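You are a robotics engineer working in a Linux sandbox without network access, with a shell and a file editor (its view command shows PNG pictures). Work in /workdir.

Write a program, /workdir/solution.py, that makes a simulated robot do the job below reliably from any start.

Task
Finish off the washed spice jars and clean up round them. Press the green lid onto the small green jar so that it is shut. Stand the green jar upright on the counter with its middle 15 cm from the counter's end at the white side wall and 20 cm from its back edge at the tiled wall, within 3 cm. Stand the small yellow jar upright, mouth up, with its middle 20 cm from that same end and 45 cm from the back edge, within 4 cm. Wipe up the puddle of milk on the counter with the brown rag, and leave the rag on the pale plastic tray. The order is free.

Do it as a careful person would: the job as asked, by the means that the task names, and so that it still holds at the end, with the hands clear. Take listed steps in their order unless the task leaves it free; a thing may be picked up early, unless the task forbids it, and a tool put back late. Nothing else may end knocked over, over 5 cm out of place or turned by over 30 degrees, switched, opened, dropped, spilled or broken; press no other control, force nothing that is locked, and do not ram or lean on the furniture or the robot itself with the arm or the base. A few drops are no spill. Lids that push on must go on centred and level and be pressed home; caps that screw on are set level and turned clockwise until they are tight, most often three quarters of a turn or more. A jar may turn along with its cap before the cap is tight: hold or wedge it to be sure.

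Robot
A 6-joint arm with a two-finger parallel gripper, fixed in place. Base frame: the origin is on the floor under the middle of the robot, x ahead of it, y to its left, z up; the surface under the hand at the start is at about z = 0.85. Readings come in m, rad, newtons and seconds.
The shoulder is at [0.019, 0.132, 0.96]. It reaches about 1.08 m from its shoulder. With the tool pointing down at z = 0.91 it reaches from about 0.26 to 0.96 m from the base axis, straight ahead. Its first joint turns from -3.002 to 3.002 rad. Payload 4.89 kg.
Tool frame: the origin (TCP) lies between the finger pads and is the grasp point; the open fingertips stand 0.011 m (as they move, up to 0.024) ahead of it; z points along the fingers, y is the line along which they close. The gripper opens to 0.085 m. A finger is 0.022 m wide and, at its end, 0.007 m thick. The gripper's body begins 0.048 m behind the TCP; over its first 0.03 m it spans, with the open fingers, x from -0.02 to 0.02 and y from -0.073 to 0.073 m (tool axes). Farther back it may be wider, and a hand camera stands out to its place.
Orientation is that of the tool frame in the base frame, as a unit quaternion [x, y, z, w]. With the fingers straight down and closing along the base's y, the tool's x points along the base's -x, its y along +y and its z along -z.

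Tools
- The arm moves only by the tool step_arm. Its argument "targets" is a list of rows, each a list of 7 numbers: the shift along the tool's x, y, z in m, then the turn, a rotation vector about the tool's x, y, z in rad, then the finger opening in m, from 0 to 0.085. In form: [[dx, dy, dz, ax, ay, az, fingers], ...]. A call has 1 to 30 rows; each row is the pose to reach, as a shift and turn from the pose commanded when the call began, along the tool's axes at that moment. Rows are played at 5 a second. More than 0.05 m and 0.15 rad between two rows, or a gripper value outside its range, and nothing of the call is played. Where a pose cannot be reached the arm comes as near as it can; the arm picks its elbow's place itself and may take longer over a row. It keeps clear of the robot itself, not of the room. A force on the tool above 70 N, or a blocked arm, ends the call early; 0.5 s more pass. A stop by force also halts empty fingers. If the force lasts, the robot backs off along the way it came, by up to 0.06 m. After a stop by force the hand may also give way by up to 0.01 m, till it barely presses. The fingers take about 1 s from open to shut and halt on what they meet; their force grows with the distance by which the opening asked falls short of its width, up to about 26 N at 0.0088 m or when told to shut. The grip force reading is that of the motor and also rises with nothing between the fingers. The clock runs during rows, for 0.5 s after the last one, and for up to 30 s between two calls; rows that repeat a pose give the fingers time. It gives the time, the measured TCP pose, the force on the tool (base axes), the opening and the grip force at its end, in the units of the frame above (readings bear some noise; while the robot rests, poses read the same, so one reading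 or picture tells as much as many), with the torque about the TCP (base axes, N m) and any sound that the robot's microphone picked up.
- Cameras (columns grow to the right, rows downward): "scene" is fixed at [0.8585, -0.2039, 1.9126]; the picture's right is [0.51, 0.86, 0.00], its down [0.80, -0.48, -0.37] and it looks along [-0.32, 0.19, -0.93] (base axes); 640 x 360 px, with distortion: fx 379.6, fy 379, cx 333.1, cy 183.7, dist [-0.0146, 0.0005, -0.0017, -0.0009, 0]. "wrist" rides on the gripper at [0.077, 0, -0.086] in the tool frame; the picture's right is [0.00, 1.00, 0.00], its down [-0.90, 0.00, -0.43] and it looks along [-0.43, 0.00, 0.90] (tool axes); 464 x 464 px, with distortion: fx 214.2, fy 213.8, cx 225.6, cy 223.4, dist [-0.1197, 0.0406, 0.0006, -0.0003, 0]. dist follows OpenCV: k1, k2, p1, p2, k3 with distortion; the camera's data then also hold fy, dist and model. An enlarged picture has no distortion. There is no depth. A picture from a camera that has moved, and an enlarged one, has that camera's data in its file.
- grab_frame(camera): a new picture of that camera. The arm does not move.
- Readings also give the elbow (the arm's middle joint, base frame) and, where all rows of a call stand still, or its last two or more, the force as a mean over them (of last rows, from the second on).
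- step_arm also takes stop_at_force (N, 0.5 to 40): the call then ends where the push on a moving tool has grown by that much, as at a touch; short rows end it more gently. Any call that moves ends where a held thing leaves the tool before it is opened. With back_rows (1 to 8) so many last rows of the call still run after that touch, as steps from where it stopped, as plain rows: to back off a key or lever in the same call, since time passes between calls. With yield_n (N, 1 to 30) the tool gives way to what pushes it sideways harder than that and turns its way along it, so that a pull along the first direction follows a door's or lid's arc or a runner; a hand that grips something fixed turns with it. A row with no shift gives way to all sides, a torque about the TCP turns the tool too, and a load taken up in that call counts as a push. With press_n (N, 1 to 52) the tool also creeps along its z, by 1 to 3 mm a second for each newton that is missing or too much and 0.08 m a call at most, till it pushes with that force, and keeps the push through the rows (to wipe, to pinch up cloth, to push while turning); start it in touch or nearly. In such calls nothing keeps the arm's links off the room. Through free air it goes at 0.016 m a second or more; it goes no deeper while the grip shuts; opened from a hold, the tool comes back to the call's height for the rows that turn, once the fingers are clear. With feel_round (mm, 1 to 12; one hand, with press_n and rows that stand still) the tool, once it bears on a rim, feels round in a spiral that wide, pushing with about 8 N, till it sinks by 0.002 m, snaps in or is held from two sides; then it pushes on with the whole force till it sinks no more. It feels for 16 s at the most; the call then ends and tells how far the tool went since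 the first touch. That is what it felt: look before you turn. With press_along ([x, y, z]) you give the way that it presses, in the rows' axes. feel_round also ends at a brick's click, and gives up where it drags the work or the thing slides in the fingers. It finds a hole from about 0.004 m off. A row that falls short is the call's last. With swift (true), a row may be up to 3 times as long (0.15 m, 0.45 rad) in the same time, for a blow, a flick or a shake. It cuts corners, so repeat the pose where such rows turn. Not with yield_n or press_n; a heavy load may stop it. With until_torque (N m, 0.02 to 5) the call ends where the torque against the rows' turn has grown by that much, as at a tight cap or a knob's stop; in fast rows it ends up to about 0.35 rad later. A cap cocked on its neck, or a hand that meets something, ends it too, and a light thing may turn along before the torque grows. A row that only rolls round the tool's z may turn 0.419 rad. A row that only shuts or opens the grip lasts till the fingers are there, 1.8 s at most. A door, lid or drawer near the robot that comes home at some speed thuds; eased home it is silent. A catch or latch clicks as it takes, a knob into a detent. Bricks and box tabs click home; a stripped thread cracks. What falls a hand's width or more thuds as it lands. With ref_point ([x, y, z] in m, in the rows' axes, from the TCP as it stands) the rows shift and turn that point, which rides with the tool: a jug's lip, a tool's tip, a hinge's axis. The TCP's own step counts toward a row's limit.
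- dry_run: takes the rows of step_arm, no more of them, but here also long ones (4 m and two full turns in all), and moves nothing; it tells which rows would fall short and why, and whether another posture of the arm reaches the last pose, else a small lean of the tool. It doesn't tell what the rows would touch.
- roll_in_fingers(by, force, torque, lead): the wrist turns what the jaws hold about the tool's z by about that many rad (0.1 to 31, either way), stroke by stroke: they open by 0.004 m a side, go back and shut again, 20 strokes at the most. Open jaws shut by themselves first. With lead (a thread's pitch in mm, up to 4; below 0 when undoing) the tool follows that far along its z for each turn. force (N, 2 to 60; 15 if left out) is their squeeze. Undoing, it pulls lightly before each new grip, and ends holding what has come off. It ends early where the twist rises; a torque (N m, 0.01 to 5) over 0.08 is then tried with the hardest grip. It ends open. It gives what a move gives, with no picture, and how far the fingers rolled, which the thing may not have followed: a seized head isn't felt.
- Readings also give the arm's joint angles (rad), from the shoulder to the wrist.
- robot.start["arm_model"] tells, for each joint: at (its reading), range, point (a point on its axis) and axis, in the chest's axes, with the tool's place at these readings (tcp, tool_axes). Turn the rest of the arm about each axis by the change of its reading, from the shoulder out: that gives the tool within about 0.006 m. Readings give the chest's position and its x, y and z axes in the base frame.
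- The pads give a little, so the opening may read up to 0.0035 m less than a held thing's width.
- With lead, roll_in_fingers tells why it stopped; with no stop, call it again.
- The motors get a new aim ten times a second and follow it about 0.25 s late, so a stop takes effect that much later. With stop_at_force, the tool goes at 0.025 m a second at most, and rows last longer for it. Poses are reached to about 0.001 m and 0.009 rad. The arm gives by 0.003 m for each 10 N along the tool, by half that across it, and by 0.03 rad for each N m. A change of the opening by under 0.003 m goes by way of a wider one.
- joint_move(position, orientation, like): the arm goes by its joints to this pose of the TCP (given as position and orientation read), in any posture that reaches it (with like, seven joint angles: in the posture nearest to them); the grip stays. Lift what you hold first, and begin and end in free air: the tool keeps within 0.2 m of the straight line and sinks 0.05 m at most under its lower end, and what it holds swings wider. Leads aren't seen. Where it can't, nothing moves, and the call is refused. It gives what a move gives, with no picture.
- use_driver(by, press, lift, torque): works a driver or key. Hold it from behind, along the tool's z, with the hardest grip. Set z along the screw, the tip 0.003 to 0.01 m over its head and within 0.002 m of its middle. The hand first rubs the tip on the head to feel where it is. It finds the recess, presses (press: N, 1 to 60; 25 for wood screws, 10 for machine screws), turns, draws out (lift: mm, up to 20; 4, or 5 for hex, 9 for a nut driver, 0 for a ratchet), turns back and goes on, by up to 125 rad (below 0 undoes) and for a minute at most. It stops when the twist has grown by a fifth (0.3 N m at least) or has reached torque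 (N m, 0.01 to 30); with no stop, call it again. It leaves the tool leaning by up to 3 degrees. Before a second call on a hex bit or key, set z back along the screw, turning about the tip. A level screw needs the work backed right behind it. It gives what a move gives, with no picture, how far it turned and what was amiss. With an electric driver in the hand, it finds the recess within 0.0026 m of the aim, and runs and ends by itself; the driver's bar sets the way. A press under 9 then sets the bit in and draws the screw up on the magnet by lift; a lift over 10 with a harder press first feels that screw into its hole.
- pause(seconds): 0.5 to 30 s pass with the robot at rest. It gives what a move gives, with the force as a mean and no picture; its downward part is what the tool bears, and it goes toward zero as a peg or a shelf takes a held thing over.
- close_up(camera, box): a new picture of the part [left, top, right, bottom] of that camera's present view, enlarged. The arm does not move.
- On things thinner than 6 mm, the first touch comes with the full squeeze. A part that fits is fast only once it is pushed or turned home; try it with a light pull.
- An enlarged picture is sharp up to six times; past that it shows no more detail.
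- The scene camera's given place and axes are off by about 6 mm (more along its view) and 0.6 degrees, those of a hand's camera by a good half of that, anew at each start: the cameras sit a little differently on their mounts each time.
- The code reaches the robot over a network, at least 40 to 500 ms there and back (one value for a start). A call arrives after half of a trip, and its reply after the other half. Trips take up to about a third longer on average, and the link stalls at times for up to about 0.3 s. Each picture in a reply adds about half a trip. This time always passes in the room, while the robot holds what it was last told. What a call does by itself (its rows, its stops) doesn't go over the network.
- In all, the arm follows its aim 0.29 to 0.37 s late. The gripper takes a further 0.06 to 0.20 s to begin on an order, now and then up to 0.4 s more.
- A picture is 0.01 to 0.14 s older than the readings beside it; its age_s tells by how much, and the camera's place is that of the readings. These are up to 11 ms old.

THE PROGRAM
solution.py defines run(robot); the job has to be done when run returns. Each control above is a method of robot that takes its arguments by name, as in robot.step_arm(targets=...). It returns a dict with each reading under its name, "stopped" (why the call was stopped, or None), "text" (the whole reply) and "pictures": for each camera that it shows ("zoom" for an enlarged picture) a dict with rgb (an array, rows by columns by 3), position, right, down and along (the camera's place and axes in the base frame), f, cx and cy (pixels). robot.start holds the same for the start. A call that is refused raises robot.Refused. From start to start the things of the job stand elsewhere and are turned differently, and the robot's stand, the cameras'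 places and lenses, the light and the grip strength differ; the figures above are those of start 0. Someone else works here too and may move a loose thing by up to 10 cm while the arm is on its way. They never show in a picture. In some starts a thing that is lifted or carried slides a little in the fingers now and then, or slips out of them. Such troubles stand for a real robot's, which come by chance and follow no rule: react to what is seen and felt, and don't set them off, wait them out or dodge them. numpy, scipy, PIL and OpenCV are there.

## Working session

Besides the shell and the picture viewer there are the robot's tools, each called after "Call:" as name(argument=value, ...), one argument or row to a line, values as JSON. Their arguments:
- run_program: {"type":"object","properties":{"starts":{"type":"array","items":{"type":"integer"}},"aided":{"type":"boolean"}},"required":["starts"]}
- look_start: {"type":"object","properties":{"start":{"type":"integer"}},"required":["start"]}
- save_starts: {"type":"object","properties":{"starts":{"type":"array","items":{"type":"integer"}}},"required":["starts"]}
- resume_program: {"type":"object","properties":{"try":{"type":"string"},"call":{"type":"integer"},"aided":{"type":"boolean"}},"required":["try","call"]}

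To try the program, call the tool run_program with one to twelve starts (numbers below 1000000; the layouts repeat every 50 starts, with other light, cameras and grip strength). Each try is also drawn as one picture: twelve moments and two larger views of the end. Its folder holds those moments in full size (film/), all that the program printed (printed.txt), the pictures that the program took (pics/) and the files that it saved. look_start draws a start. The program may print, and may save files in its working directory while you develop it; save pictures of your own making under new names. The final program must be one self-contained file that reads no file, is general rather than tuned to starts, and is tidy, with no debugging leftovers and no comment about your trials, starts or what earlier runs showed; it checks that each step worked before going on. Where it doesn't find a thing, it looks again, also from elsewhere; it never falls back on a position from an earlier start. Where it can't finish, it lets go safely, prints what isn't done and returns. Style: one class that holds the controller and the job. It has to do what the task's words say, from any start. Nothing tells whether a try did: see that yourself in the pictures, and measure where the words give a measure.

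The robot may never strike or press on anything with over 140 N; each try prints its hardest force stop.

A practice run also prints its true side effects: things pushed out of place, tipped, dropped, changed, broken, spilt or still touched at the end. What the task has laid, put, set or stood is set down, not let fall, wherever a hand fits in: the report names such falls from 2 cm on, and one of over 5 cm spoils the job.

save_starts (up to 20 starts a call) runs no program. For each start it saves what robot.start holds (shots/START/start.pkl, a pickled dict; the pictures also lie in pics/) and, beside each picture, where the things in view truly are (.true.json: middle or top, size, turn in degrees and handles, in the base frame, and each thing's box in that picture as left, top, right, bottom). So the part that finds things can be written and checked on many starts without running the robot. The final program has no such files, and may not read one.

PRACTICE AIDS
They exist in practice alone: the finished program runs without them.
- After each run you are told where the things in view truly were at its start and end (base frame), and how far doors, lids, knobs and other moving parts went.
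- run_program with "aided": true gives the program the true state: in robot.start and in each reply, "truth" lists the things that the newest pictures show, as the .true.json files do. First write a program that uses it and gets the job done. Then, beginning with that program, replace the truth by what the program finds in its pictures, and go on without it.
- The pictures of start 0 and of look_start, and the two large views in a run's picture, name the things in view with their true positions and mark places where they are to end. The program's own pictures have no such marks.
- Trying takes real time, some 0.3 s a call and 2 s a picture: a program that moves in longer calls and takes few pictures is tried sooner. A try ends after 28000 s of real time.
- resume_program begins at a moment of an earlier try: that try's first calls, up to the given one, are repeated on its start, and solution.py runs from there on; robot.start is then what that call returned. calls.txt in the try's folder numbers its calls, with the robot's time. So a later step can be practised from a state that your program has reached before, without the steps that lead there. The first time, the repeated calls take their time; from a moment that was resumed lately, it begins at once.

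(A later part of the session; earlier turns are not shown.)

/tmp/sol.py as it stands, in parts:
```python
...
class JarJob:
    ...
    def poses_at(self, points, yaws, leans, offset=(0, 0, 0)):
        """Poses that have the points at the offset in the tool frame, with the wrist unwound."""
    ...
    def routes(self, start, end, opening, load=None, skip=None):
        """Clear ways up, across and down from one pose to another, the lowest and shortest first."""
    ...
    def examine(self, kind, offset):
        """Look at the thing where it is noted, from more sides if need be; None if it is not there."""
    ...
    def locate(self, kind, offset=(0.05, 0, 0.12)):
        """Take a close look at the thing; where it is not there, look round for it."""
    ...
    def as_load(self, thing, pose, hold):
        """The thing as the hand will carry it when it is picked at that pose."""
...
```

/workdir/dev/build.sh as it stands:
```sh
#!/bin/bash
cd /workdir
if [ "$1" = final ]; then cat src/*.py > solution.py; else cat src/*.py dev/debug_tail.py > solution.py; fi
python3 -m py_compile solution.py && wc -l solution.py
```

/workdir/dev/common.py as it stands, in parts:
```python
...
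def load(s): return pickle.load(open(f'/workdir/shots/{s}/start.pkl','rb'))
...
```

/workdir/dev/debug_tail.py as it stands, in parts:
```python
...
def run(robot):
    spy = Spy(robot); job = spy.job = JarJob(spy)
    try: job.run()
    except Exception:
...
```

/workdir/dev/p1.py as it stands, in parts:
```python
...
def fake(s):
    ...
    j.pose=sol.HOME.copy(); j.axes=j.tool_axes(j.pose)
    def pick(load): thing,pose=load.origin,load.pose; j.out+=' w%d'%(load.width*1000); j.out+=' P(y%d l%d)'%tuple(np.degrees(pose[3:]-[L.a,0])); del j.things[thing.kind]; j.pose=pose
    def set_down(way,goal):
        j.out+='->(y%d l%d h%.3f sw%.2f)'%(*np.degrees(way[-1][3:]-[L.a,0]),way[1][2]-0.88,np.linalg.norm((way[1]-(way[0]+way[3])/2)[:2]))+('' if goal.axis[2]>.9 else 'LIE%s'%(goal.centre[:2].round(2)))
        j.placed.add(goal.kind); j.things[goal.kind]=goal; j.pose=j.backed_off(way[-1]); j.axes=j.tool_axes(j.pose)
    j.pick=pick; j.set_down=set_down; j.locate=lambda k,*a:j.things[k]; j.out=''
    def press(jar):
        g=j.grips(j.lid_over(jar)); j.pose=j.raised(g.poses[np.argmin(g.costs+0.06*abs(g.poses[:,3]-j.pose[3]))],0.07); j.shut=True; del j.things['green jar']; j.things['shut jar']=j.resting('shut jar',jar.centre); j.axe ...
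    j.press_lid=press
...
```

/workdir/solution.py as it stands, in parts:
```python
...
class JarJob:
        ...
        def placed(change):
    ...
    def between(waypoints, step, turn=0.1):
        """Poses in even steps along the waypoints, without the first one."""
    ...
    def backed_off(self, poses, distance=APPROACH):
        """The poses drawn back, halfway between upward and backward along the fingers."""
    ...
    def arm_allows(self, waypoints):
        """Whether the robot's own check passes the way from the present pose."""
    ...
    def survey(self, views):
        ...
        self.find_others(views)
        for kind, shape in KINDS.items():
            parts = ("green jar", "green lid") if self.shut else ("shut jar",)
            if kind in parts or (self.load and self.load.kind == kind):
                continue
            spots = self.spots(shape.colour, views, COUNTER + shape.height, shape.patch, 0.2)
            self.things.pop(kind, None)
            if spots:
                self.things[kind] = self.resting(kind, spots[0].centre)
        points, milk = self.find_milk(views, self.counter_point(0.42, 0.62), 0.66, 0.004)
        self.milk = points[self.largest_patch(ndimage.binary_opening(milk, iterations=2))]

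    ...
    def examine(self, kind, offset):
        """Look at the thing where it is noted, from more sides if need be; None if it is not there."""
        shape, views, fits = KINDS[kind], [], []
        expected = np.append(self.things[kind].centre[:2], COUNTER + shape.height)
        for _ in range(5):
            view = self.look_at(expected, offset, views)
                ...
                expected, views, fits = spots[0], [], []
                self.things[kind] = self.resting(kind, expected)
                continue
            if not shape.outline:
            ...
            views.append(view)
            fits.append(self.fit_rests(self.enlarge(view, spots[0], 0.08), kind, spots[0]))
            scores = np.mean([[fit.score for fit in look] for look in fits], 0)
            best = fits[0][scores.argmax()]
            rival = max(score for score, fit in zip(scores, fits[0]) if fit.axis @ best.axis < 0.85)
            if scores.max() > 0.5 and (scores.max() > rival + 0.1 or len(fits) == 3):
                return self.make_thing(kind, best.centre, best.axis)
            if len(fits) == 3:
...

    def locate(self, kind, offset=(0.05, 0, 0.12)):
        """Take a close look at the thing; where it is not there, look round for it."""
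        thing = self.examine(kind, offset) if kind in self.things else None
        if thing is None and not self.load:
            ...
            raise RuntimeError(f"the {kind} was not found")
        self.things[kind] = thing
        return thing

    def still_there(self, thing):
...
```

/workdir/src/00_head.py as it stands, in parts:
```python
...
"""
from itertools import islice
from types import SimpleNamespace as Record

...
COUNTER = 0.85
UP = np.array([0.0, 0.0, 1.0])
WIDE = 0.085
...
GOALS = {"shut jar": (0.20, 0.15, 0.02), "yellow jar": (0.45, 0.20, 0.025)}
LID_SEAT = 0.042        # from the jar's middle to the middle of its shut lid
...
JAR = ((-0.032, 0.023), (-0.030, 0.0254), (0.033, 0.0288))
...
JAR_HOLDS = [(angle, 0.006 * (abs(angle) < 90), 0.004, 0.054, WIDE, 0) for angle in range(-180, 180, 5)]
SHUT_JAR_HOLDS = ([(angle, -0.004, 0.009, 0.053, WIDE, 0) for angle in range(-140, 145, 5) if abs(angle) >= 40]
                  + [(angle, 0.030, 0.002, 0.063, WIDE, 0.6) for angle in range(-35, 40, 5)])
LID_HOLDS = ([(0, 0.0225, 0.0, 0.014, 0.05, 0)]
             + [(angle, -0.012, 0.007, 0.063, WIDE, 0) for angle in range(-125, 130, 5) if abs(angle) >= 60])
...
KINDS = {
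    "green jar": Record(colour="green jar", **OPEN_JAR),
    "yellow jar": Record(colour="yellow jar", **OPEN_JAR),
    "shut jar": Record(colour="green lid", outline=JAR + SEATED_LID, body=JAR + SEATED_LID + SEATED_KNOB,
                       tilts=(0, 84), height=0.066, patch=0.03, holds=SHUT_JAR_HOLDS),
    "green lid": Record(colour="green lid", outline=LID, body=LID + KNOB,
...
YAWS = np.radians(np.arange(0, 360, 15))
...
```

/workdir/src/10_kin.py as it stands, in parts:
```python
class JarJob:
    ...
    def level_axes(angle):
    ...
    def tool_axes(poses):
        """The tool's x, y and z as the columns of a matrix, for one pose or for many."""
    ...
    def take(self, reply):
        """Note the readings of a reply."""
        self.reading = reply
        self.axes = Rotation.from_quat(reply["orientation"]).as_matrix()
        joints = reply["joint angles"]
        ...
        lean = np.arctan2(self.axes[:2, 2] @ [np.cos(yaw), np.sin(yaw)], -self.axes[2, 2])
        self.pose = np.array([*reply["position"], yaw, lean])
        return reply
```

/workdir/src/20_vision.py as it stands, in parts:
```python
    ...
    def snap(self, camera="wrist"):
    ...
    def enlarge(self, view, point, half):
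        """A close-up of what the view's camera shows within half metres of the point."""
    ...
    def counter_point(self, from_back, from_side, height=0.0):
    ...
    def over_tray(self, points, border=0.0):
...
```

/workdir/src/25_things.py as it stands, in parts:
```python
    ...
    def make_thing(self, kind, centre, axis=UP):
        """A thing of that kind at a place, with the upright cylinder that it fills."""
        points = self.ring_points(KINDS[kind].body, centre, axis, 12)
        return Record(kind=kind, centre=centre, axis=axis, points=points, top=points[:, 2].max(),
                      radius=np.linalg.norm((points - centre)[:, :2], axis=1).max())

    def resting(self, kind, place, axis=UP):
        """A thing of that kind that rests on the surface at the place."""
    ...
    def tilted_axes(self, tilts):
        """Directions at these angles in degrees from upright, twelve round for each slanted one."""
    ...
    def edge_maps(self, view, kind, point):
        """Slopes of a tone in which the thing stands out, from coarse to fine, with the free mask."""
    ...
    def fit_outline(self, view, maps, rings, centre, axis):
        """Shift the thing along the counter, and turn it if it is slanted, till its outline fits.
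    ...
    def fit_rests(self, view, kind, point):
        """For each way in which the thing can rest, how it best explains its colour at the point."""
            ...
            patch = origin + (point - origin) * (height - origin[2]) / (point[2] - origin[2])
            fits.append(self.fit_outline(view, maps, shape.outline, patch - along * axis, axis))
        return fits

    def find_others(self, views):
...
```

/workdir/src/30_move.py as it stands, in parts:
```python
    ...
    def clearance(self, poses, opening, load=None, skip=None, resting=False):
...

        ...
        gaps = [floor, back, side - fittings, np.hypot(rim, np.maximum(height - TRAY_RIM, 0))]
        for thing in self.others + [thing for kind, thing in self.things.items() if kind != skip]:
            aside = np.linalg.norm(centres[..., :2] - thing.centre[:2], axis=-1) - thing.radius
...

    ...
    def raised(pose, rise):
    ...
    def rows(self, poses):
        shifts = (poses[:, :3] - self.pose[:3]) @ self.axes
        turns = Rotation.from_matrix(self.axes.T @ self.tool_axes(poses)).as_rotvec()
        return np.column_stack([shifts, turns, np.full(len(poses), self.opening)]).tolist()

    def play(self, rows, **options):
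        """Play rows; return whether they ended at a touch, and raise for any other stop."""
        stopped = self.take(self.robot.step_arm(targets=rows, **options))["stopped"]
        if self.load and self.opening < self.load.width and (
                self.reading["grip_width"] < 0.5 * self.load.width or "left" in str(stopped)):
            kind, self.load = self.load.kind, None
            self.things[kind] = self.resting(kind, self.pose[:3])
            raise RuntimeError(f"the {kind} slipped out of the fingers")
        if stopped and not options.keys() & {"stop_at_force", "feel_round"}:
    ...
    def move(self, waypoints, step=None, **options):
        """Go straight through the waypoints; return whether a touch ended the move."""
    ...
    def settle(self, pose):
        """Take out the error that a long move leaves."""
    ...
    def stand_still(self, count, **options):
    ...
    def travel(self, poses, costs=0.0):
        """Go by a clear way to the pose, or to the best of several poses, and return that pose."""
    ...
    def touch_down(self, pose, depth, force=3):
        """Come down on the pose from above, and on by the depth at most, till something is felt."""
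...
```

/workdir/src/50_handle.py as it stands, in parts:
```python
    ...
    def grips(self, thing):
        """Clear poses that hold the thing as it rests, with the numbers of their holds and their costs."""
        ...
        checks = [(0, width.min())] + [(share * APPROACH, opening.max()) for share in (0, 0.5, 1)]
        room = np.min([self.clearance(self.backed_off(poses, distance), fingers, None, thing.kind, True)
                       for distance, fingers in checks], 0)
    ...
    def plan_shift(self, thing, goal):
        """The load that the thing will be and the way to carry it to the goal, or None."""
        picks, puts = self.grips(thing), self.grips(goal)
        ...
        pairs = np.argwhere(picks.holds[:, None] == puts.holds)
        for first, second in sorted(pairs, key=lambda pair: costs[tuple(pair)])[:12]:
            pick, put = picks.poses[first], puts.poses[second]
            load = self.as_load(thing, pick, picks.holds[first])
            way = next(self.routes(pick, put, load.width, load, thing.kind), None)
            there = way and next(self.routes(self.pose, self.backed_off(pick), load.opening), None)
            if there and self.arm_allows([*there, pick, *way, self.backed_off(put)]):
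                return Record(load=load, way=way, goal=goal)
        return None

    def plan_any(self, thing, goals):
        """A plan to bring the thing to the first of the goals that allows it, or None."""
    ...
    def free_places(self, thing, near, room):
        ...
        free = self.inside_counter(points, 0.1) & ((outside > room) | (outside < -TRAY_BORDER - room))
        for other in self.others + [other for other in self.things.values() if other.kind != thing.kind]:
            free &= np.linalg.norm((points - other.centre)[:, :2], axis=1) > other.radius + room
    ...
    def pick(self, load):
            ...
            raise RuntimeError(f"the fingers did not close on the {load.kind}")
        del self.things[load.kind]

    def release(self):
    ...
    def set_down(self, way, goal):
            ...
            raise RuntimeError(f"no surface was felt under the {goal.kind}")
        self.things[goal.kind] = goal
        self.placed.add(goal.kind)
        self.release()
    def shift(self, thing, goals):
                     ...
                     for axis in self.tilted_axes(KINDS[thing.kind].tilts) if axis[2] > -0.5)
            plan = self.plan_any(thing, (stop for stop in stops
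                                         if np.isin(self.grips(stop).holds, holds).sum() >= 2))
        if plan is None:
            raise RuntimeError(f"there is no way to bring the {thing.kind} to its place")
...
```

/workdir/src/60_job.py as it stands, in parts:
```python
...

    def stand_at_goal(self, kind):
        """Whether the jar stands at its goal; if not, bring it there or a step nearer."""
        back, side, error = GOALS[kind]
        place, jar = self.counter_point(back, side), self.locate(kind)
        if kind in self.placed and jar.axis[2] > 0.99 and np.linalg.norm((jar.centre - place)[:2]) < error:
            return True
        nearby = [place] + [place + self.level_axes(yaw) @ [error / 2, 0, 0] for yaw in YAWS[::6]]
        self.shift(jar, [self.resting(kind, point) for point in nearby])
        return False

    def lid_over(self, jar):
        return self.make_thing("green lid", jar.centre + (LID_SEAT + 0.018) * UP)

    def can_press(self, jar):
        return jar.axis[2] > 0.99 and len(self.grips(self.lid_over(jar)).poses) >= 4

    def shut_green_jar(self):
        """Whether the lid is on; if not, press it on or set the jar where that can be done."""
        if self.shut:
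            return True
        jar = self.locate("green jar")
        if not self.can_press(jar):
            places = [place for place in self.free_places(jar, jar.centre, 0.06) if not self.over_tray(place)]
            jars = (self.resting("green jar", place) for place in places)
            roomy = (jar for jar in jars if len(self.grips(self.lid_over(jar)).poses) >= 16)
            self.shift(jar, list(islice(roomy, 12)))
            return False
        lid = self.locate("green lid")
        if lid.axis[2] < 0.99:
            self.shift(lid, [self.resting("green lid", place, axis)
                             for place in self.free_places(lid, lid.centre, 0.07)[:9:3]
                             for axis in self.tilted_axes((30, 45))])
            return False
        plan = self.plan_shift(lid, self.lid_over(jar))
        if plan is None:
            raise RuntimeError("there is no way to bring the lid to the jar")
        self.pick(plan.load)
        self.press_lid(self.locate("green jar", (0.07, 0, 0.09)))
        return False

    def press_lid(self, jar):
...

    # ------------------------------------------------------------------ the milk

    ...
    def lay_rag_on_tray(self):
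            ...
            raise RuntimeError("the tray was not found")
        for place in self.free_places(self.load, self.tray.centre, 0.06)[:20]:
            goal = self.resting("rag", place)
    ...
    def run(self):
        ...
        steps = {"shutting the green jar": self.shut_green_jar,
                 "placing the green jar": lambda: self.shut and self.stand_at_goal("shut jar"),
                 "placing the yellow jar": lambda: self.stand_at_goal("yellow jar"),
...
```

```bash
cd /workdir && cp -r src /tmp/src_bak1 && python3 - <<'EOF'
def sub(path, old, new, n=1):
    s = open(path).read()
    assert s.count(old) == n, (path, old, s.count(old))
    open(path, "w").write(s.replace(old, new))
H,K,V,T,M,LK,HD,J = ["src/"+f for f in "00_head.py 10_kin.py 20_vision.py 25_things.py 30_move.py 40_look.py 50_handle.py 60_job.py".split()]
sub(H, "from itertools import islice\n", "import re\nfrom itertools import islice\n")
sub(H, '''SHUT_JAR_HOLDS = ([(angle, -0.004, 0.009, 0.053, WIDE, 0) for angle in range(-140, 145, 5) if abs(angle) >= 40]
                  + [(angle, 0.030, 0.002, 0.063, WIDE, 0.6) for angle in range(-35, 40, 5)])
''', '''# The shut jar is held low and aslant, since pads that catch the edge of its lid pry the lid off.
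SHUT_JAR_HOLDS = ([(angle, -0.012, 0.011, 0.053, WIDE, 0.02 * max(55 - abs(angle), 0))
                   for angle in range(-135, 140, 5) if abs(angle) >= 45]
                  + [(angle, 0.030, 0.002, 0.063, WIDE, 0.8) for angle in range(-20, 25, 5)])
''')
sub(K, '''        """Note the readings of a reply."""
        self.reading = reply
''', '''        """Note the readings of a reply, and whether the lid was heard to snap on or pop off."""
        self.reading = reply
        for sound in re.findall(r"\\b(?:snap|pop)\\b", reply["text"]):
            self.shut = sound == "snap"
''')
sub(K, '''        self.pose = np.array([*reply["position"], yaw, lean])
        return reply
''', '''        self.pose = np.array([*reply["position"], yaw, lean])
''')
sub(M, '''        stopped = self.take(self.robot.step_arm(targets=rows, **options))["stopped"]
''', '''        self.take(self.robot.step_arm(targets=rows, **options))
        stopped = self.reading["stopped"]
''')
sub(M, '''            self.things[kind] = self.resting(kind, self.pose[:3])
''', '''            self.note(self.resting(kind, self.pose[:3]))
''')
sub(M, '''[thing for kind, thing in self.things.items() if kind != skip]''', '''[thing for thing in self.things.values() if thing.colour != skip]''')
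sub(M, '''        shifts = (poses[:, :3] - self.pose[:3]) @ self.axes
        turns = Rotation.from_matrix(self.axes.T @ self.tool_axes(poses)).as_rotvec()
''', '''        """The poses as shifts and turns from the present one; a turn may pass half a round."""
        shifts = (poses[:, :3] - self.pose[:3]) @ self.axes
        quats = Rotation.from_matrix(self.axes.T @ self.tool_axes(poses)).as_quat()
        quats *= np.sign((quats * np.vstack([[0, 0, 0, 1], quats[:-1]])).sum(1)).cumprod()[:, None]
        turns = 2 * quats[:, :3] / np.sinc(np.arccos(np.clip(quats[:, 3:], -1, 1)) / np.pi)
''')
sub(T, '''        return Record(kind=kind, centre=centre, axis=axis, points=points, top=points[:, 2].max(),
                      radius=np.linalg.norm((points - centre)[:, :2], axis=1).max())
''', '''        return Record(kind=kind, colour=KINDS[kind].colour, centre=centre, axis=axis, points=points,
                      top=points[:, 2].max(), radius=np.linalg.norm((points - centre)[:, :2], axis=1).max())

    def note(self, thing):
        """Remember where the thing is, by its colour; the shut jar stands for both of its parts."""
        self.things[thing.colour] = thing
        if thing.kind == "shut jar":
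            self.things.pop("green jar", None)
        return thing
''')
sub(T, '''            fits.append(self.fit_outline(view, maps, shape.outline, patch - along * axis, axis))
        return fits
''', '''            fit = self.fit_outline(view, maps, shape.outline, patch - along * axis, axis)
            fits.append(Record(kind=kind, **vars(fit)))
        return fits
''')
sub(LK, '''        for kind, shape in KINDS.items():
            parts = ("green jar", "green lid") if self.shut else ("shut jar",)
            if kind in parts or (self.load and self.load.kind == kind):
                continue
            spots = self.spots(shape.colour, views, COUNTER + shape.height, shape.patch, 0.2)
            self.things.pop(kind, None)
            if spots:
                self.things[kind] = self.resting(kind, spots[0].centre)
''', '''        self.things = {}
        for kind in ["yellow jar", "rag"] + (["shut jar"] if self.shut else ["green jar", "green lid"]):
            shape = KINDS[kind]
            spots = self.spots(shape.colour, views, COUNTER + shape.height, shape.patch, 0.2)
            if spots:
                self.note(self.resting(kind, spots[0].centre))
''')
sub(LK, '''        """Look at the thing where it is noted, from more sides if need be; None if it is not there."""
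        shape, views, fits = KINDS[kind], [], []
        expected = np.append(self.things[kind].centre[:2], COUNTER + shape.height)
''', '''        """What of that colour is at its noted place, seen from more sides if need be, or None."""
        shape, views, fits = KINDS[kind], [], []
        if shape.colour not in self.things:
            return None
        alike = [name for name, other in KINDS.items() if other.colour == shape.colour]
        expected = np.append(self.things[shape.colour].centre[:2], COUNTER + shape.height)
''')
sub(LK, '''                self.things[kind] = self.resting(kind, expected)
''', '''                self.note(self.resting(self.things[shape.colour].kind, expected))
''')
sub(LK, '''            fits.append(self.fit_rests(self.enlarge(view, spots[0], 0.08), kind, spots[0]))
''', '''            close = self.enlarge(view, spots[0], 0.08)
            fits.append([fit for name in alike for fit in self.fit_rests(close, name, spots[0])])
''')
sub(LK, '''            rival = max(score for score, fit in zip(scores, fits[0]) if fit.axis @ best.axis < 0.85)
''', '''            rival = max(score for score, fit in zip(scores, fits[0])
                        if fit.kind != best.kind or fit.axis @ best.axis < 0.85)
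''')
sub(LK, "self.make_thing(kind, best.centre, best.axis)", "self.make_thing(best.kind, best.centre, best.axis)")
sub(LK, "self.examine(kind, offset) if kind in self.things else None", "self.examine(kind, offset)", 2)
sub(LK, '''        self.things[kind] = thing
        return thing
''', '''        return self.note(thing)
''')
sub(HD, "fingers, None, thing.kind, True)", "fingers, None, thing.colour, True)")
sub(HD, "load.width, load, thing.kind), None)", "load.width, load, thing.colour), None)")
sub(HD, "[other for other in self.things.values() if other.kind != thing.kind]", "[other for other in self.things.values() if other.colour != thing.colour]")
sub(HD, "        del self.things[load.kind]\n", "        del self.things[load.origin.colour]\n")
sub(HD, "        self.things[goal.kind] = goal\n", "        self.note(goal)\n")
sub(HD, '''            plan = self.plan_any(thing, (stop for stop in stops
                                         if np.isin(self.grips(stop).holds, holds).sum() >= 2))
''', '''            stops = (stop for stop in stops if np.abs(stop.points - thing.points).max() > 0.005
                     and np.isin(self.grips(stop).holds, holds).sum() >= 2)
            plan = self.plan_any(thing, stops)
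''')
s = open(J).read()
a, b = s.index("    def stand_at_goal"), s.index("    # ------------------------------------------------------------------ the milk")
s = s[:a] + '''    def stand_at_goal(self, kind):
        """Whether the jar stands at its goal; if not, bring it there or a step nearer."""
        back, side, error = GOALS[kind]
        place, jar = self.counter_point(back, side), self.locate(kind)
        if jar.kind != kind:
            self.shut = False
            raise RuntimeError("the lid has come off the green jar")
        if kind in self.placed and jar.axis[2] > 0.99 and np.linalg.norm((jar.centre - place)[:2]) < error:
            return True
        nearby = [place] + [place + self.level_axes(yaw) @ [error / 2, 0, 0] for yaw in YAWS[::6]]
        self.shift(jar, [self.resting(kind, point) for point in nearby])
        return False

    def lid_over(self, jar, gap=0.018):
        return self.make_thing("green lid", jar.centre + (LID_SEAT + gap) * UP)

    def can_press(self, jar, ways=4):
        """Whether the jar stands upright where the hand can come down on it in that many ways."""
        return jar.axis[2] > 0.99 and len(self.grips(self.lid_over(jar)).poses) >= ways

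    def shut_green_jar(self):
        """Whether the lid is fast on the jar; if not, press it on, or lay out jar or lid for that."""
        if self.shut:
            return True
        lid = self.locate("green lid")
        sits_loose = lid.kind == "shut jar"
        jar = lid if sits_loose else self.locate("green jar")
        if not self.can_press(jar):
            jars = (self.resting(jar.kind, place) for place in self.free_places(jar, jar.centre, 0.06)
                    if not self.over_tray(place))
            self.shift(jar, list(islice((goal for goal in jars if self.can_press(goal, 16)), 12)))
        elif lid.axis[2] < 0.99:
            self.shift(lid, [self.resting("green lid", place, axis)
                             for place in self.free_places(lid, lid.centre, 0.07)[:9:3]
                             for axis in self.tilted_axes((30, 45))])
        else:
            plan = self.plan_shift(self.lid_over(jar, 0.003) if sits_loose else lid, self.lid_over(jar))
            if plan is None:
                raise RuntimeError("there is no way to bring the lid to the jar")
            self.pick(plan.load)
            self.note(self.resting("green jar", jar.centre))
            if not (sits_loose and self.lid_holds()):
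                self.press_lid(self.locate("green jar", (0.07, 0, 0.09)))
            self.shut = True
            self.note(self.resting("shut jar", self.pose[:3]))
            self.release()
        return False

    def press_lid(self, jar):
        """Set the held lid on the jar, level and centred, and press it home."""
        if not self.can_press(jar):
            raise RuntimeError("the lid cannot be pressed on where the jar is now")
        over = self.grips(self.lid_over(jar))
        self.settle(self.travel(over.poses, over.costs))
        if not self.touch_down(self.raised(self.pose, -0.018), 0.012):
            raise RuntimeError("the jar was not felt under the lid")
        self.stand_still(10, press_n=30, feel_round=4)
        if not (self.shut or self.lid_holds()):
            raise RuntimeError("the lid did not snap on")

    def lid_holds(self):
        """Lift the lid a little and see whether the jar comes along; if so, set it down again."""
        pressed, lift = self.pose, 0.04
        self.move([self.raised(pressed, lift)], 0.004)
        view, below = self.snap(), self.resting("green jar", pressed[:3]).centre
        maps = self.edge_maps(view, "green jar", below)
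        stands, hangs = (self.fit_outline(view, maps, JAR, below + rise * UP, UP).score for rise in (0, lift))
        return hangs > stands and self.touch_down(pressed, 0.004)

''' + s[b:]
s = s.replace('''lambda: self.shut and self.stand_at_goal("shut jar")''', '''lambda: self.shut_green_jar() and self.stand_at_goal("shut jar")''')
s = s.replace("self.free_places(self.load, self.tray.centre, 0.06)", "self.free_places(self.load.origin, self.tray.centre, 0.06)")
open(J, "w").write(s)

s = open("dev/p1.py").read()
s = s.replace("del j.things[thing.kind]; j.pose=pose", "del j.things[thing.colour]; j.pose=pose").replace("j.things[goal.kind]=goal;", "j.note(goal);").replace("j.locate=lambda k,*a:j.things[k]", "j.release=lambda:None; j.locate=lambda k,*a:j.things[sol.KINDS[k].colour]").replace("j.shut=True; del j.things['green jar']; j.things['shut jar']=j.resting('shut jar',jar.centre); ", "")
open("dev/p1.py", "w").write(s)
EOF
dev/build.sh; head -20 dev/off.py; nproc; (for a in 0 1 2 3; do python3 dev/p1.py $(seq $a 4 49) > /tmp/p1_$a.txt 2>&1 & done; wait); cat /tmp/p1_?.txt | sort -n | cut -c1-250
```

```text
1237 solution.py
import sys,glob,time; sys.path.insert(0,'/workdir/dev')
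from common import *
import importlib.util
np.set_printoptions(precision=4, suppress=True, linewidth=200)
src=''.join(open(f).read() for f in sorted(glob.glob('/workdir/src/*.py')))
open('/tmp/sol.py','w').write(src)
spec=importlib.util.spec_from_file_location('sol','/tmp/sol.py'); sol=importlib.util.module_from_spec(spec); spec.loader.exec_module(sol)
from types import SimpleNamespace as NS
S12=[0,1,3,7,10,14,17,20,22,26,29,45]
def job(s):
    st=load(s); return sol.JarJob(NS(start=st))
def corner(s):
    cor=[t for t in truth(s) if t['name']=='left counter corner'][0]
    a=np.radians(cor['yaw']+90); u=np.array([np.cos(a),np.sin(a),0]); v=np.array([-np.sin(a),np.cos(a),0])
    return np.array(cor['top'])+0.3*u+0.16*v,a
def logviews(j,s):
    d=pickle.load(open(f'/workdir/runs/011_start{s}/log.pkl','rb')); V={}
    for tag,pic,tr,p,R,w in d['log']:
        yaw=np.arctan2(-R[0,1],R[1,1]); lean=np.arctan2(R[:2,2]@[np.cos(yaw),np.sin(yaw)],-R[2,2])
        j.pose=np.array([*p,yaw,lean]); V[tag]=j.make_view(pic,'scene' if tag=='S' else 'wrist'); V[tag].rgb=pic['rgb']; V[tag].truth=tr
2
0  w14 P(y-14 l0) | w53 P(y-120 l-54)->(y-90 l-54 h0.106 sw0.00) | w54 P(y-15 l-2)->(y0 l-2 h0.025 sw0.00)LIE[ 0.7  -0.15] w54 P(y0 l-38)->(y0 l49 h0.079 sw0.00) | 3.0s
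1  w14 P(y0 l0) | w53 P(y15 l45)->(y14 l45 h0.018 sw0.00) | w54 P(y-15 l-2)->(y119 l-2 h0.025 sw0.00)LIE[ 0.85 -0.15] w54 P(y119 l-47)->(y135 l40 h0.079 sw0.00) | 2.4s
2  w14 P(y0 l0) | w53 P(y-134 l-54)->(y-135 l-54 h0.016 sw0.00) | w54 P(y-15 l2)->(y119 l2 h0.025 sw0.00)LIE[ 0.89 -0.15] w54 P(y119 l-47)->(y135 l40 h0.054 sw0.00) | 2.3s
3  w14 P(y44 l0) | w53 P(y-74 l-54)->(y-75 l-54 h0.106 sw0.00) | w54 P(y-16 l-47)->(y-14 l40 h0.053 sw0.10) | 2.0s
4  w54 P(y59 l20)->(y59 l20 h0.032 sw0.00) w14 P(y45 l0) | w53 P(y-104 l-49)->(y-104 l-49 h0.072 sw0.00) | w54 P(y-15 l-2)->(y0 l-2 h0.025 sw0.00)LIE[ 0.72 -0.15] w54 P(y-180 l32)->(y-149 l-54 h0.079 sw0.00) | 13.7s
5  w14 P(y0 l0) | w53 P(y14 l45)->(y14 l45 h0.018 sw0.00) | w54 P(y-16 l-2)->(y119 l-2 h0.025 sw0.00)LIE[ 0.82 -0.15] w54 P(y119 l-47)->(y135 l40 h0.079 sw0.00) | 2.3s
6  w54 P(y60 l20)->(y60 l20 h0.032 sw0.00) w14 P(y44 l0) | w53 P(y-104 l-49)->(y-104 l-49 h0.072 sw0.00) | w54 P(y-15 l-2)->(y30 l-2 h0.025 sw0.00)LIE[ 0.75 -0.15] w54 P(y-150 l38)->(y-150 l-49 h0.079 sw0.00) | 13.3s
7  w14 P(y0 l0) | w53 P(y-120 l-54)->(y-134 l-54 h0.016 sw0.00) | w54 P(y-16 l2)->(y119 l2 h0.025 sw0.00)LIE[ 0.9  -0.15] w54 P(y119 l-47)->(y135 l40 h0.054 sw0.00) | 2.2s
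8  w14 P(y0 l0) | w53 P(y-60 l-54)->(y-90 l-54 h0.106 sw0.00) | w54 P(y-15 l-2)->(y0 l-2 h0.025 sw0.00)LIE[ 0.72 -0.15] w54 P(y-180 l32)->(y-149 l-54 h0.079 sw0.00) | 3.4s
9  w14 P(y0 l0) | w53 P(y-164 l-54)->(y-149 l-54 h0.016 sw0.00) | w54 P(y-16 l-2)->(y119 l-2 h0.025 sw0.00)LIE[ 0.85 -0.2 ] w54 P(y119 l-47)->(y135 l40 h0.079 sw0.00) | 2.4s
10  w14 P(y0 l0) | w53 P(y-90 l-54)->(y-75 l-54 h0.031 sw0.14) | w54 P(y-196 l27)->(y-134 l-59 h0.079 sw0.00) | 1.3s
11  w14 P(y0 l0) | w53 P(y-90 l-54)->(y-90 l-54 h0.106 sw0.00) | w54 P(y-15 l-42)->(y-14 l45 h0.054 sw0.10) | 2.0s
12  w14 P(y0 l0) | w53 P(y15 l45)->(y15 l45 h0.018 sw0.00) | w54 P(y-16 l-2)->(y119 l-2 h0.025 sw0.00)LIE[ 0.83 -0.2 ] w54 P(y119 l-47)->(y135 l40 h0.079 sw0.00) | 2.1s
13  w54 P(y75 l24)->(y74 l24 h0.032 sw0.00) w14 P(y74 l0) | w63 P(y75 l9)->(y75 l9 h0.054 sw0.00) | w54 P(y-15 l-2)->(y0 l-2 h0.025 sw0.00)LIE[ 0.71 -0.12] w54 P(y0 l-38)->(y0 l49 h0.079 sw0.00) | 3.8s
14  w14 P(y0 l0) | w53 P(y-135 l-54)->(y-135 l-54 h0.016 sw0.00) | w54 P(y-15 l2)->(y119 l2 h0.025 sw0.00)LIE[ 0.89 -0.2 ] w54 P(y119 l-47)->(y135 l40 h0.054 sw0.00) | 2.4s
15  w14 P(y0 l0) | w53 P(y-89 l-54)->(y-90 l-54 h0.106 sw0.00) | w54 P(y-16 l-2)->(y0 l-2 h0.025 sw0.00)LIE[ 0.73 -0.1 ] w54 P(y-179 l32)->(y-134 l-54 h0.079 sw0.00) | 3.9s
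16  w54 P(y75 l35)->(y29 l35 h0.031 sw0.00) w14 P(y29 l0) | w63 P(y30 l15)->(y44 l15 h0.084 sw0.00) | w54 P(y-16 l-2)->(y119 l-2 h0.025 sw0.00)LIE[ 0.81 -0.15] w54 P(y119 l-47)->(y89 l40 h0.079 sw0.00) | 3.2s
17  w54 P(y75 l35)->(y74 l35 h0.031 sw0.00) w14 P(y59 l0) | w63 P(y59 l9)->(y59 l9 h0.084 sw0.00) | w54 P(y-16 l-2)->(y29 l-2 h0.025 sw0.00)LIE[ 0.76 -0.1 ] w54 P(y-150 l32)->(y-89 l-54 h0.079 sw0.00) | 2.9s
18  w14 P(y0 l0) | w53 P(y-104 l-54)->(y-89 l-54 h0.106 sw0.00) | w54 P(y-16 l-2)->(y0 l-2 h0.025 sw0.00)LIE[ 0.69 -0.2 ] w54 P(y0 l-38)->(y0 l49 h0.079 sw0.00) | 2.8s
19  w14 P(y0 l0) | w53 P(y-150 l-54)->(y-149 l-54 h0.016 sw0.00) | w54 P(y-16 l2)->(y119 l2 h0.025 sw0.00)LIE[ 0.91 -0.15] w54 P(y119 l-47)->(y135 l40 h0.079 sw0.00) | 2.5s
20  w54 P(y59 l24)->(y60 l24 h0.032 sw0.00) w14 P(y59 l0) | w53 P(y-134 l-54)->(y-135 l-54 h0.016 sw0.00) | w54 P(y-15 l12)->(y89 l12 h0.024 sw0.00)LIE[ 0.88 -0.2 ] w54 P(y90 l-43)->(y90 l45 h0.054 sw0.00) | 4.4s
21  w54 P(y75 l29)->(y75 l29 h0.031 sw0.00) w14 P(y75 l0) | w53 P(y-149 l-54)->(y-150 l-54 h0.016 sw0.00) | w54 P(y-16 l-2)->(y119 l-2 h0.025 sw0.00)LIE[ 0.84 -0.1 ] w54 P(y119 l-47)->(y135 l40 h0.079 sw0.00) | 3.1s
22  w14 P(y45 l0) | w53 P(y-90 l-54)->(y-90 l-54 h0.071 sw0.10) | w54 P(y-15 l-42)->(y-14 l45 h0.054 sw0.14) | 2.1s
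23  w14 P(y0 l0) | w53 P(y15 l45)->(y14 l45 h0.018 sw0.00) | w54 P(y-15 l-2)->(y119 l-2 h0.025 sw0.00)LIE[ 0.81 -0.2 ] w54 P(y119 l-47)->(y135 l40 h0.079 sw0.00) | 2.2s
24  w14 P(y44 l0) | w63 P(y45 l4)->(y44 l4 h0.144 sw0.00) | w54 P(y-16 l-2)->(y0 l-2 h0.025 sw0.00)LIE[ 0.71 -0.15] w54 P(y-179 l38)->(y-105 l-49 h0.079 sw0.00) | 2.8s
25  w14 P(y0 l0) | w53 P(y14 l45)->(y15 l45 h0.018 sw0.00) | w54 P(y-15 l2)->(y119 l2 h0.025 sw0.00)LIE[ 0.89 -0.15] w54 P(y119 l-47)->(y135 l40 h0.079 sw0.00) | 2.8s
26  w14 P(y0 l0) | w53 P(y-135 l-54)->(y-89 l-54 h0.106 sw0.00) | w54 P(y-15 l-42)->(y-15 l45 h0.054 sw0.10) | 2.2s
27  w14 P(y0 l0) | w53 P(y-135 l-54)->(y-135 l-54 h0.016 sw0.00) | w54 P(y-15 l-2)->(y119 l-2 h0.025 sw0.00)LIE[ 0.84 -0.15] w54 P(y119 l-47)->(y135 l40 h0.054 sw0.00) | 2.2s
28  w14 P(y0 l0) | w53 P(y14 l45)->(y15 l45 h0.018 sw0.00) | w54 P(y-16 l-2)->(y119 l-2 h0.025 sw0.00)LIE[ 0.82 -0.15] w54 P(y119 l-47)->(y135 l40 h0.079 sw0.00) | 2.1s
29  w14 P(y29 l0) | w53 P(y-75 l-54)->(y-75 l-54 h0.106 sw0.00) | w54 P(y-16 l-47)->(y-14 l40 h0.053 sw0.10) | 2.1s
30  w14 P(y0 l0) | w53 P(y-90 l-54)->(y-90 l-54 h0.106 sw0.00) | w54 P(y-16 l-47)->(y-14 l40 h0.078 sw0.00) | 2.0s
31  w14 P(y0 l0) | w53 P(y-104 l-49)->(y-104 l-49 h0.072 sw0.10) | w54 P(y-15 l-2)->(y0 l-2 h0.025 sw0.00)LIE[ 0.7  -0.15] w54 P(y0 l-38)->(y0 l49 h0.054 sw0.10) | 12.0s
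32  w54 P(y75 l24)->(y75 l24 h0.032 sw0.00) w14 P(y75 l0) | w53 P(y-149 l-54)->(y-149 l-54 h0.016 sw0.00) | w54 P(y-15 l-2)->(y119 l-2 h0.025 sw0.00)LIE[ 0.86 -0.1 ] w54 P(y119 l-47)->(y135 l40 h0.079 sw0.00) | 2.6s
33  w14 P(y0 l0) | w53 P(y-150 l-54)->(y-149 l-54 h0.016 sw0.00) | w54 P(y-16 l-2)->(y119 l-2 h0.025 sw0.00)LIE[ 0.87 -0.15] w54 P(y119 l-47)->(y135 l40 h0.054 sw0.00) | 2.5s
34  w14 P(y0 l0) | w53 P(y-60 l-54)->(y-89 l-54 h0.106 sw0.00) | w54 P(y-15 l-42)->(y-14 l45 h0.054 sw0.10) | 2.3s
35  w14 P(y0 l0) | w53 P(y-135 l-54)->(y-89 l-54 h0.106 sw0.00) | w54 P(y-15 l-2)->(y0 l-2 h0.025 sw0.00)LIE[ 0.72 -0.15] w54 P(y-180 l32)->(y-150 l-54 h0.079 sw0.00) | 3.4s
36  w14 P(y0 l0) | w53 P(y-134 l-54)->(y-134 l-54 h0.016 sw0.00) | w54 P(y-16 l-2)->(y119 l-2 h0.025 sw0.00)LIE[ 0.88 -0.15] w54 P(y119 l-47)->(y135 l40 h0.054 sw0.00) | 1.4s
37  w14 P(y0 l0) | w53 P(y15 l45)->(y14 l45 h0.018 sw0.00) | w54 P(y-15 l-2)->(y119 l-2 h0.025 sw0.00)LIE[ 0.79 -0.15] w54 P(y119 l-47)->(y135 l40 h0.079 sw0.00) | 2.6s
38  w54 P(y59 l20)->(y59 l20 h0.032 sw0.00) w14 P(y44 l0) | w53 P(y-149 l-54)->(y-150 l-54 h0.016 sw0.00) | w54 P(y-16 l-2)->(y29 l-2 h0.025 sw0.00)LIE[ 0.76 -0.18] w54 P(y-149 l32)->(y-149 l-54 h0.079 sw0.00) | 2.7s
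39  w54 P(y59 l15)->(y59 l15 h0.032 sw0.00) w14 P(y59 l0) | w53 P(y15 l45)->(y14 l45 h0.018 sw0.00) | w54 P(y-15 l-2)->(y119 l-2 h0.025 sw0.00)LIE[ 0.84 -0.15] w54 P(y119 l-47)->(y135 l40 h0.079 sw0.00) | 3.3s
40  w14 P(y0 l0) | w53 P(y-90 l-49)->(y-90 l-49 h0.017 sw0.10) | FAIL there is no way to bring the yellow jar to its place | 5.4s
41  w14 P(y0 l0) | w53 P(y-90 l-54)->(y-90 l-54 h0.106 sw0.00) | w54 P(y-15 l-37)->(y-14 l49 h0.079 sw0.00) | 2.6s
42  w14 P(y0 l0) | w53 P(y-89 l-54)->(y-90 l-54 h0.106 sw0.00) | w54 P(y-15 l-2)->(y0 l-2 h0.025 sw0.00)LIE[ 0.73 -0.15] w54 P(y-179 l32)->(y-149 l-54 h0.079 sw0.00) | 2.8s
43  w14 P(y0 l0) | w53 P(y-134 l-54)->(y-89 l-54 h0.106 sw0.00) | w54 P(y-16 l-2)->(y0 l-2 h0.025 sw0.00)LIE[ 0.69 -0.15] w54 P(y0 l-38)->(y0 l49 h0.079 sw0.00) | 9.1s
44  w14 P(y0 l0) | w53 P(y14 l45)->(y14 l45 h0.018 sw0.00) | w54 P(y-16 l-2)->(y119 l-2 h0.025 sw0.00)LIE[ 0.79 -0.2 ] w54 P(y119 l-47)->(y135 l40 h0.079 sw0.00) | 0.9s
45  w54 P(y75 l35)->(y75 l35 h0.031 sw0.00) w14 P(y45 l0) | w63 P(y-135 l-20)->(y-135 l-20 h0.069 sw0.00) | w54 P(y-15 l-2)->(y119 l-2 h0.025 sw0.00)LIE[ 0.81 -0.06] w54 P(y119 l-47)->(y90 l40 h0.079 sw0.00) | 3.4s
46  w14 P(y0 l0) | w53 P(y14 l45)->(y14 l45 h0.018 sw0.10) | w54 P(y-15 l-2)->(y119 l-2 h0.025 sw0.00)LIE[ 0.78 -0.15] w54 P(y119 l-47)->(y105 l40 h0.079 sw0.00) | 1.5s
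47  w54 P(y74 l35)->(y75 l35 h0.031 sw0.00) w14 P(y59 l0) | w53 P(y-150 l-54)->(y-150 l-54 h0.016 sw0.00) | w54 P(y-16 l2)->(y119 l2 h0.025 sw0.00)LIE[ 0.91 -0.15] w54 P(y119 l-47)->(y135 l40 h0.079 sw0.00) | 1.4s
48  w14 P(y0 l0) | w53 P(y-149 l-49)->(y-149 l-49 h0.017 sw0.00) | w54 P(y-16 l2)->(y119 l2 h0.025 sw0.00)LIE[ 0.9  -0.15] w54 P(y119 l-47)->(y135 l40 h0.079 sw0.00) | 1.0s
49  w14 P(y-14 l0) | w53 P(y14 l45)->(y14 l45 h0.018 sw0.00) | w54 P(y-16 l-2)->(y119 l-2 h0.025 sw0.00)LIE[ 0.87 -0.15] w54 P(y119 l-47)->(y135 l40 h0.079 sw0.00) | 2.5s
```

```bash
cd /workdir && cat > dev/p2.py <<'EOF'
from p1 import *
for s in map(int,sys.argv[1:]):
    j,L=fake(s)
    while not j.shut_green_jar(): pass
    thing=j.things['green lid']; goal=j.resting('shut jar',j.counter_point(.2,.15))
    picks,puts=j.grips(thing),j.grips(goal)
    costs = (picks.costs[:, None] + puts.costs + 0.1 * np.abs(picks.poses[:, 3, None] - puts.poses[:, 3])+ 0.03 * np.abs(picks.poses[:, 3, None] - j.pose[3]))
    pairs = np.argwhere(picks.holds[:, None] == puts.holds)
    pairs=sorted(pairs, key=lambda pair: costs[tuple(pair)]); print(s,'pairs',len(pairs),'jar',thing.centre,'blue',L.blue)
    seen={}
    for n,(a,b) in enumerate(pairs[:150:2]):
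        pick,put=picks.poses[a],puts.poses[b]; load=j.as_load(thing,pick,picks.holds[a]); t=time.time()
        way=next(j.routes(pick,put,load.width,load,thing.colour),None)
        h=way and round(way[1][2]-min(pick[2],put[2]),3)
        if h not in seen: seen[h]=1; print('   ',2*n,'cost %.2f'%costs[a,b],np.degrees(pick[3:]).round(),np.degrees(put[3:]).round(),'w',load.width,'h',h,'%.1fs'%(time.time()-t),flush=True)
EOF
(python3 dev/p2.py 0 3 8 > /tmp/a.txt 2>&1 &  python3 dev/p2.py 15 26 24 > /tmp/b.txt 2>&1; wait); cat /tmp/a.txt /tmp/b.txt
```

```text
0 pairs 875 jar [ 0.442 -0.113  0.882] blue [0.764 0.112 0.85 ]
    0 cost 1.15 [-120.  -55.] [-90. -55.] w 0.053 h 0.11 0.4s
    8 cost 1.27 [-15. -50.] [-90. -50.] w 0.053 h 0.075 0.3s
    14 cost 1.31 [-120.  -45.] [-120.  -45.] w 0.053 h 0.035 0.3s
3 pairs 1221 jar [0.339 0.243 0.882] blue [0.653 0.111 0.85 ]
    0 cost 1.10 [-75. -55.] [-75. -55.] w 0.053 h 0.11 0.3s
    12 cost 1.20 [-15. -55.] [-90. -55.] w 0.053 h 0.075 0.4s
    40 cost 1.32 [  0. -50.] [-90. -50.] w 0.053 h 0.02 0.1s
    80 cost 1.62 [180. -55.] [-90. -55.] w 0.053 h None 1.8s
8 pairs 667 jar [0.591 0.224 0.882] blue [0.776 0.112 0.85 ]
    0 cost 1.12 [-60. -55.] [-90. -55.] w 0.053 h 0.11 0.4s
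    2 cost 1.19 [-90. -50.] [-90. -50.] w 0.053 h 0.075 0.1s
    60 cost 1.41 [  0. -45.] [-90. -45.] w 0.053 h 0.05 0.0s
    68 cost 1.44 [-90. -45.] [-150.  -45.] w 0.053 h 0.02 0.1s
15 pairs 634 jar [0.485 0.252 0.882] blue [0.786 0.161 0.85 ]
    0 cost 1.08 [-90. -55.] [-90. -55.] w 0.053 h 0.11 0.6s
    6 cost 1.19 [-90. -50.] [-90. -50.] w 0.053 h 0.075 0.2s
    20 cost 1.26 [15. 45.] [15. 45.] w 0.053 h 0.02 0.0s
    58 cost 1.36 [60. 45.] [15. 45.] w 0.053 h 0.035 0.0s
    76 cost 1.41 [-120.  -45.] [-150.  -45.] w 0.053 h 0.05 0.0s
    98 cost 1.57 [165. -55.] [-90. -55.] w 0.053 h None 1.4s
26 pairs 1550 jar [0.535 0.209 0.882] blue [0.646 0.111 0.85 ]
    0 cost 1.19 [-135.  -55.] [-90. -55.] w 0.053 h 0.11 0.4s
    2 cost 1.22 [-105.  -50.] [-105.  -50.] w 0.053 h 0.075 0.2s
    14 cost 1.30 [ 15. -50.] [-75. -50.] w 0.053 h 0.05 0.1s
    52 cost 1.63 [45.  5.] [45.  5.] w 0.063 h 0.02 0.0s
    54 cost 1.65 [165. -50.] [-75. -50.] w 0.053 h None 1.2s
24 pairs 1166 jar [0.413 0.086 0.882] blue [0.772 0.117 0.85 ]
    0 cost 1.60 [45.  5.] [45.  5.] w 0.063 h 0.11 0.4s
```

```bash
cd /workdir && cat > /tmp/t40.py <<'EOF'
import sys; sys.path.insert(0,'/workdir/dev')
from p1 import *
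j,L=fake(40)
while not j.shut_green_jar(): pass
j.stand_at_goal('shut jar')
print(j.pose, L.y, L.C)
f=j.plan_shift
def g(a,b):
    r=f(a,b); print(b.centre,b.axis,r is not None); return r
j.plan_shift=g
for look in (0,1):
    if look: j.pose=j.poses_at(L.y+[0,0,0.03],np.array([0.]),0.,(0.05,0,0.12))[0]; j.axes=j.tool_axes(j.pose)
    try: j.stand_at_goal('yellow jar')
    except RuntimeError as e: print(e)
print(j.out)
EOF
python3 /tmp/t40.py
```

```text
[ 0.95    0.262   0.9405 -1.5708 -0.8727] [ 0.813 -0.18   0.879] [1.15 0.45 0.85]
[ 0.813  -0.15    0.8806] [-0.4997  0.8655  0.0349] False
[ 0.813  -0.15    0.8806] [-0.9994  0.      0.0349] False
[ 0.813  -0.15    0.8806] [-0.8655 -0.4997  0.0349] False
[ 0.813  -0.15    0.8806] [-0.4997 -0.8655  0.0349] False
[ 0.813  -0.12    0.8806] [0.4997 0.8655 0.0349] False
[ 0.813  -0.12    0.8806] [0.     0.9994 0.0349] False
there is no way to bring the yellow jar to its place
[ 0.813  -0.15    0.8806] [-0.4997  0.8655  0.0349] True
 w14 P(y0 l0) w53 P(y-90 l-49)->(y-90 l-49 h0.017 sw0.10) w54 P(y-15 l-2)->(y119 l-2 h0.025 sw0.00)LIE[ 0.81 -0.15]
```

```bash
cd /workdir && python3 - <<'EOF'
def sub(path, old, new, n=1):
    s = open(path).read()
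    assert s.count(old) == n, (path, old, s.count(old))
    open(path, "w").write(s.replace(old, new))
sub("src/50_handle.py", '''        """The load that the thing will be and the way to carry it to the goal, or None."""''', '''        """The load that the thing will be and the way to carry it to the goal, low if possible, or None."""''')
sub("src/50_handle.py", '''        for first, second in sorted(pairs, key=lambda pair: costs[tuple(pair)])[:12]:
            pick, put = picks.poses[first], puts.poses[second]
            load = self.as_load(thing, pick, picks.holds[first])
            way = next(self.routes(pick, put, load.width, load, thing.colour), None)
            there = way and next(self.routes(self.pose, self.backed_off(pick), load.opening), None)
            if there and self.arm_allows([*there, pick, *way, self.backed_off(put)]):
                return Record(load=load, way=way, goal=goal)
        return None
''', '''        plan, least = None, np.inf
        for first, second in sorted(pairs, key=lambda pair: costs[tuple(pair)])[:24]:
            pick, put, cost = picks.poses[first], puts.poses[second], costs[first, second]
            load = self.as_load(thing, pick, picks.holds[first])
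            way = cost < least and next(self.routes(pick, put, load.width, load, thing.colour), None)
            if not way:
                continue
            cost += 5 * max(way[1][2] - max(pick[2], put[2]) - 0.03, 0)
            there = cost < least and next(self.routes(self.pose, self.backed_off(pick), load.opening), None)
            if there and self.arm_allows([*there, pick, *way, self.backed_off(put)]):
                plan, least = Record(load=load, way=way, goal=goal), cost
        return plan
''')
EOF
cat > dev/inject.py <<'EOF'

# ---- fault injection (development only)
import os
def _setup(job, faults):
    spy = job.robot
    def once(name):
        if name in faults:
            faults.remove(name); L("!! INJECT", name); print("inject", name); return True
    bearings = job.get_bearings
    def get_bearings():
        bearings()
        if once("flip lid"):
            lid = job.locate("green lid")
            job.shift(lid, [job.resting("green lid", p, a) for p in job.free_places(lid, lid.centre, 0.07)[:9:3] for a in job.tilted_axes((115,))])
        if once("loose lid"):
            jar = job.locate("green jar"); lid = job.locate("green lid")
            plan = job.plan_shift(lid, job.lid_over(jar, 0.008)); job.pick(plan.load); job.move(plan.way); job.settle(plan.way[-1]); job.release()
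            job.note(job.resting("green lid", jar.centre + [0.03, 0, 0]))
            job.move([job.raised(job.pose, 0.03)])
        if once("tip green"):
            jar = job.locate("green jar")
            job.shift(jar, [job.resting(jar.kind, p, a) for p in job.free_places(jar, jar.centre, 0.07)[:9:3] for a in job.tilted_axes((88,))])
        if once("invert yellow"):
            jar = job.locate("yellow jar")
            job.shift(jar, [job.resting(jar.kind, p, -UP) for p in job.free_places(jar, jar.centre, 0.06)[:30:3]])
        job.placed.clear()
        return True
    job.get_bearings = get_bearings
    stand = job.stand_at_goal
    def stand_at_goal(kind):
        if kind == "shut jar" and once("tip shut"):
            jar = job.locate(kind)
            job.shift(jar, [job.resting(jar.kind, p, a) for p in job.free_places(jar, jar.centre, 0.07)[:9:3] for a in job.tilted_axes((84,))])
        return stand(kind)
    job.stand_at_goal = stand_at_goal
    locate = job.locate
    def moved(kind, *a):
        t = locate(kind, *a)
        if not job.load and once("move " + kind):
            for p in job.free_places(t, t.centre, 0.06):
                if np.linalg.norm((p - t.centre)[:2]) > 0.07: return job.note(job.resting(t.kind, p, t.axis))
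        return t
    job.locate = moved
    play = job.play
    def slip(rows, **options):
        if job.load and not options and len(rows) > 8 and job.opening == 0 and np.linalg.norm(rows[-1][:3]) > 0.12 and once("drop " + job.load.kind):
            rows = rows[:int(len(rows) * 0.6)]
            job.take(spy.step_arm(targets=rows + [rows[-1][:6] + [0.085]] * 3))
            job.take(spy.step_arm(targets=job.rows(job.between([job.pose, job.raised(job.pose, 0.05)], 0.02))))
            rows = [[0, 0, 0, 0, 0, 0, 0]] * 2
        return play(rows, **options)
    job.play = slip
    if "deaf" in faults:
        take = job.take
        job.take = lambda r: take({**r, "text": r["text"].replace("snap", "")})
EOF
python3 - <<'EOF'
s=open('/workdir/dev/debug_tail.py').read()
s=s.replace('''    try: job.run()''','''    if "FAULTS" in globals(): _setup(job, list(FAULTS.get(tuple(robot.start["position"]), [])))
    try: job.run()''')
open('/workdir/dev/debug_tail.py','w').write(s)
EOF
cat > dev/binj.py <<'EOF'
import sys,pickle,subprocess
F={}
for a in sys.argv[1:]:
    s,f=a.split('='); p=tuple(pickle.load(open(f'/workdir/shots/{s}/start.pkl','rb'))['position']); assert p not in F; F[p]=f.split(',')
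subprocess.run('/workdir/dev/build.sh')
open('/workdir/solution.py','a').write(open('/workdir/dev/inject.py').read()+'\nFAULTS = %r\n'%F)
print(F)
EOF
python3 dev/binj.py "0=flip lid,drop shut jar" "3=loose lid,drop yellow jar" "8=deaf,tip shut,drop rag" "12=move green lid,move shut jar,move yellow jar,move rag" "18=tip green,invert yellow" "40=drop green lid,move green jar"
```

```text
1242 solution.py
{(0.511, 0.2805, 1.1703): ['flip lid', 'drop shut jar'], (0.5354, -0.1609, 1.183): ['loose lid', 'drop yellow jar'], (0.5593, -0.0387, 1.145): ['deaf', 'tip shut', 'drop rag'], (0.3957, 0.251, 1.1287): ['move green lid', 'move shut jar', 'move yellow jar', 'move rag'], (0.521, 0.2064, 1.1371): ['tip green', 'invert yellow'], (0.5002, -0.0303, 1.1521): ['drop green lid', 'move green jar']}
```

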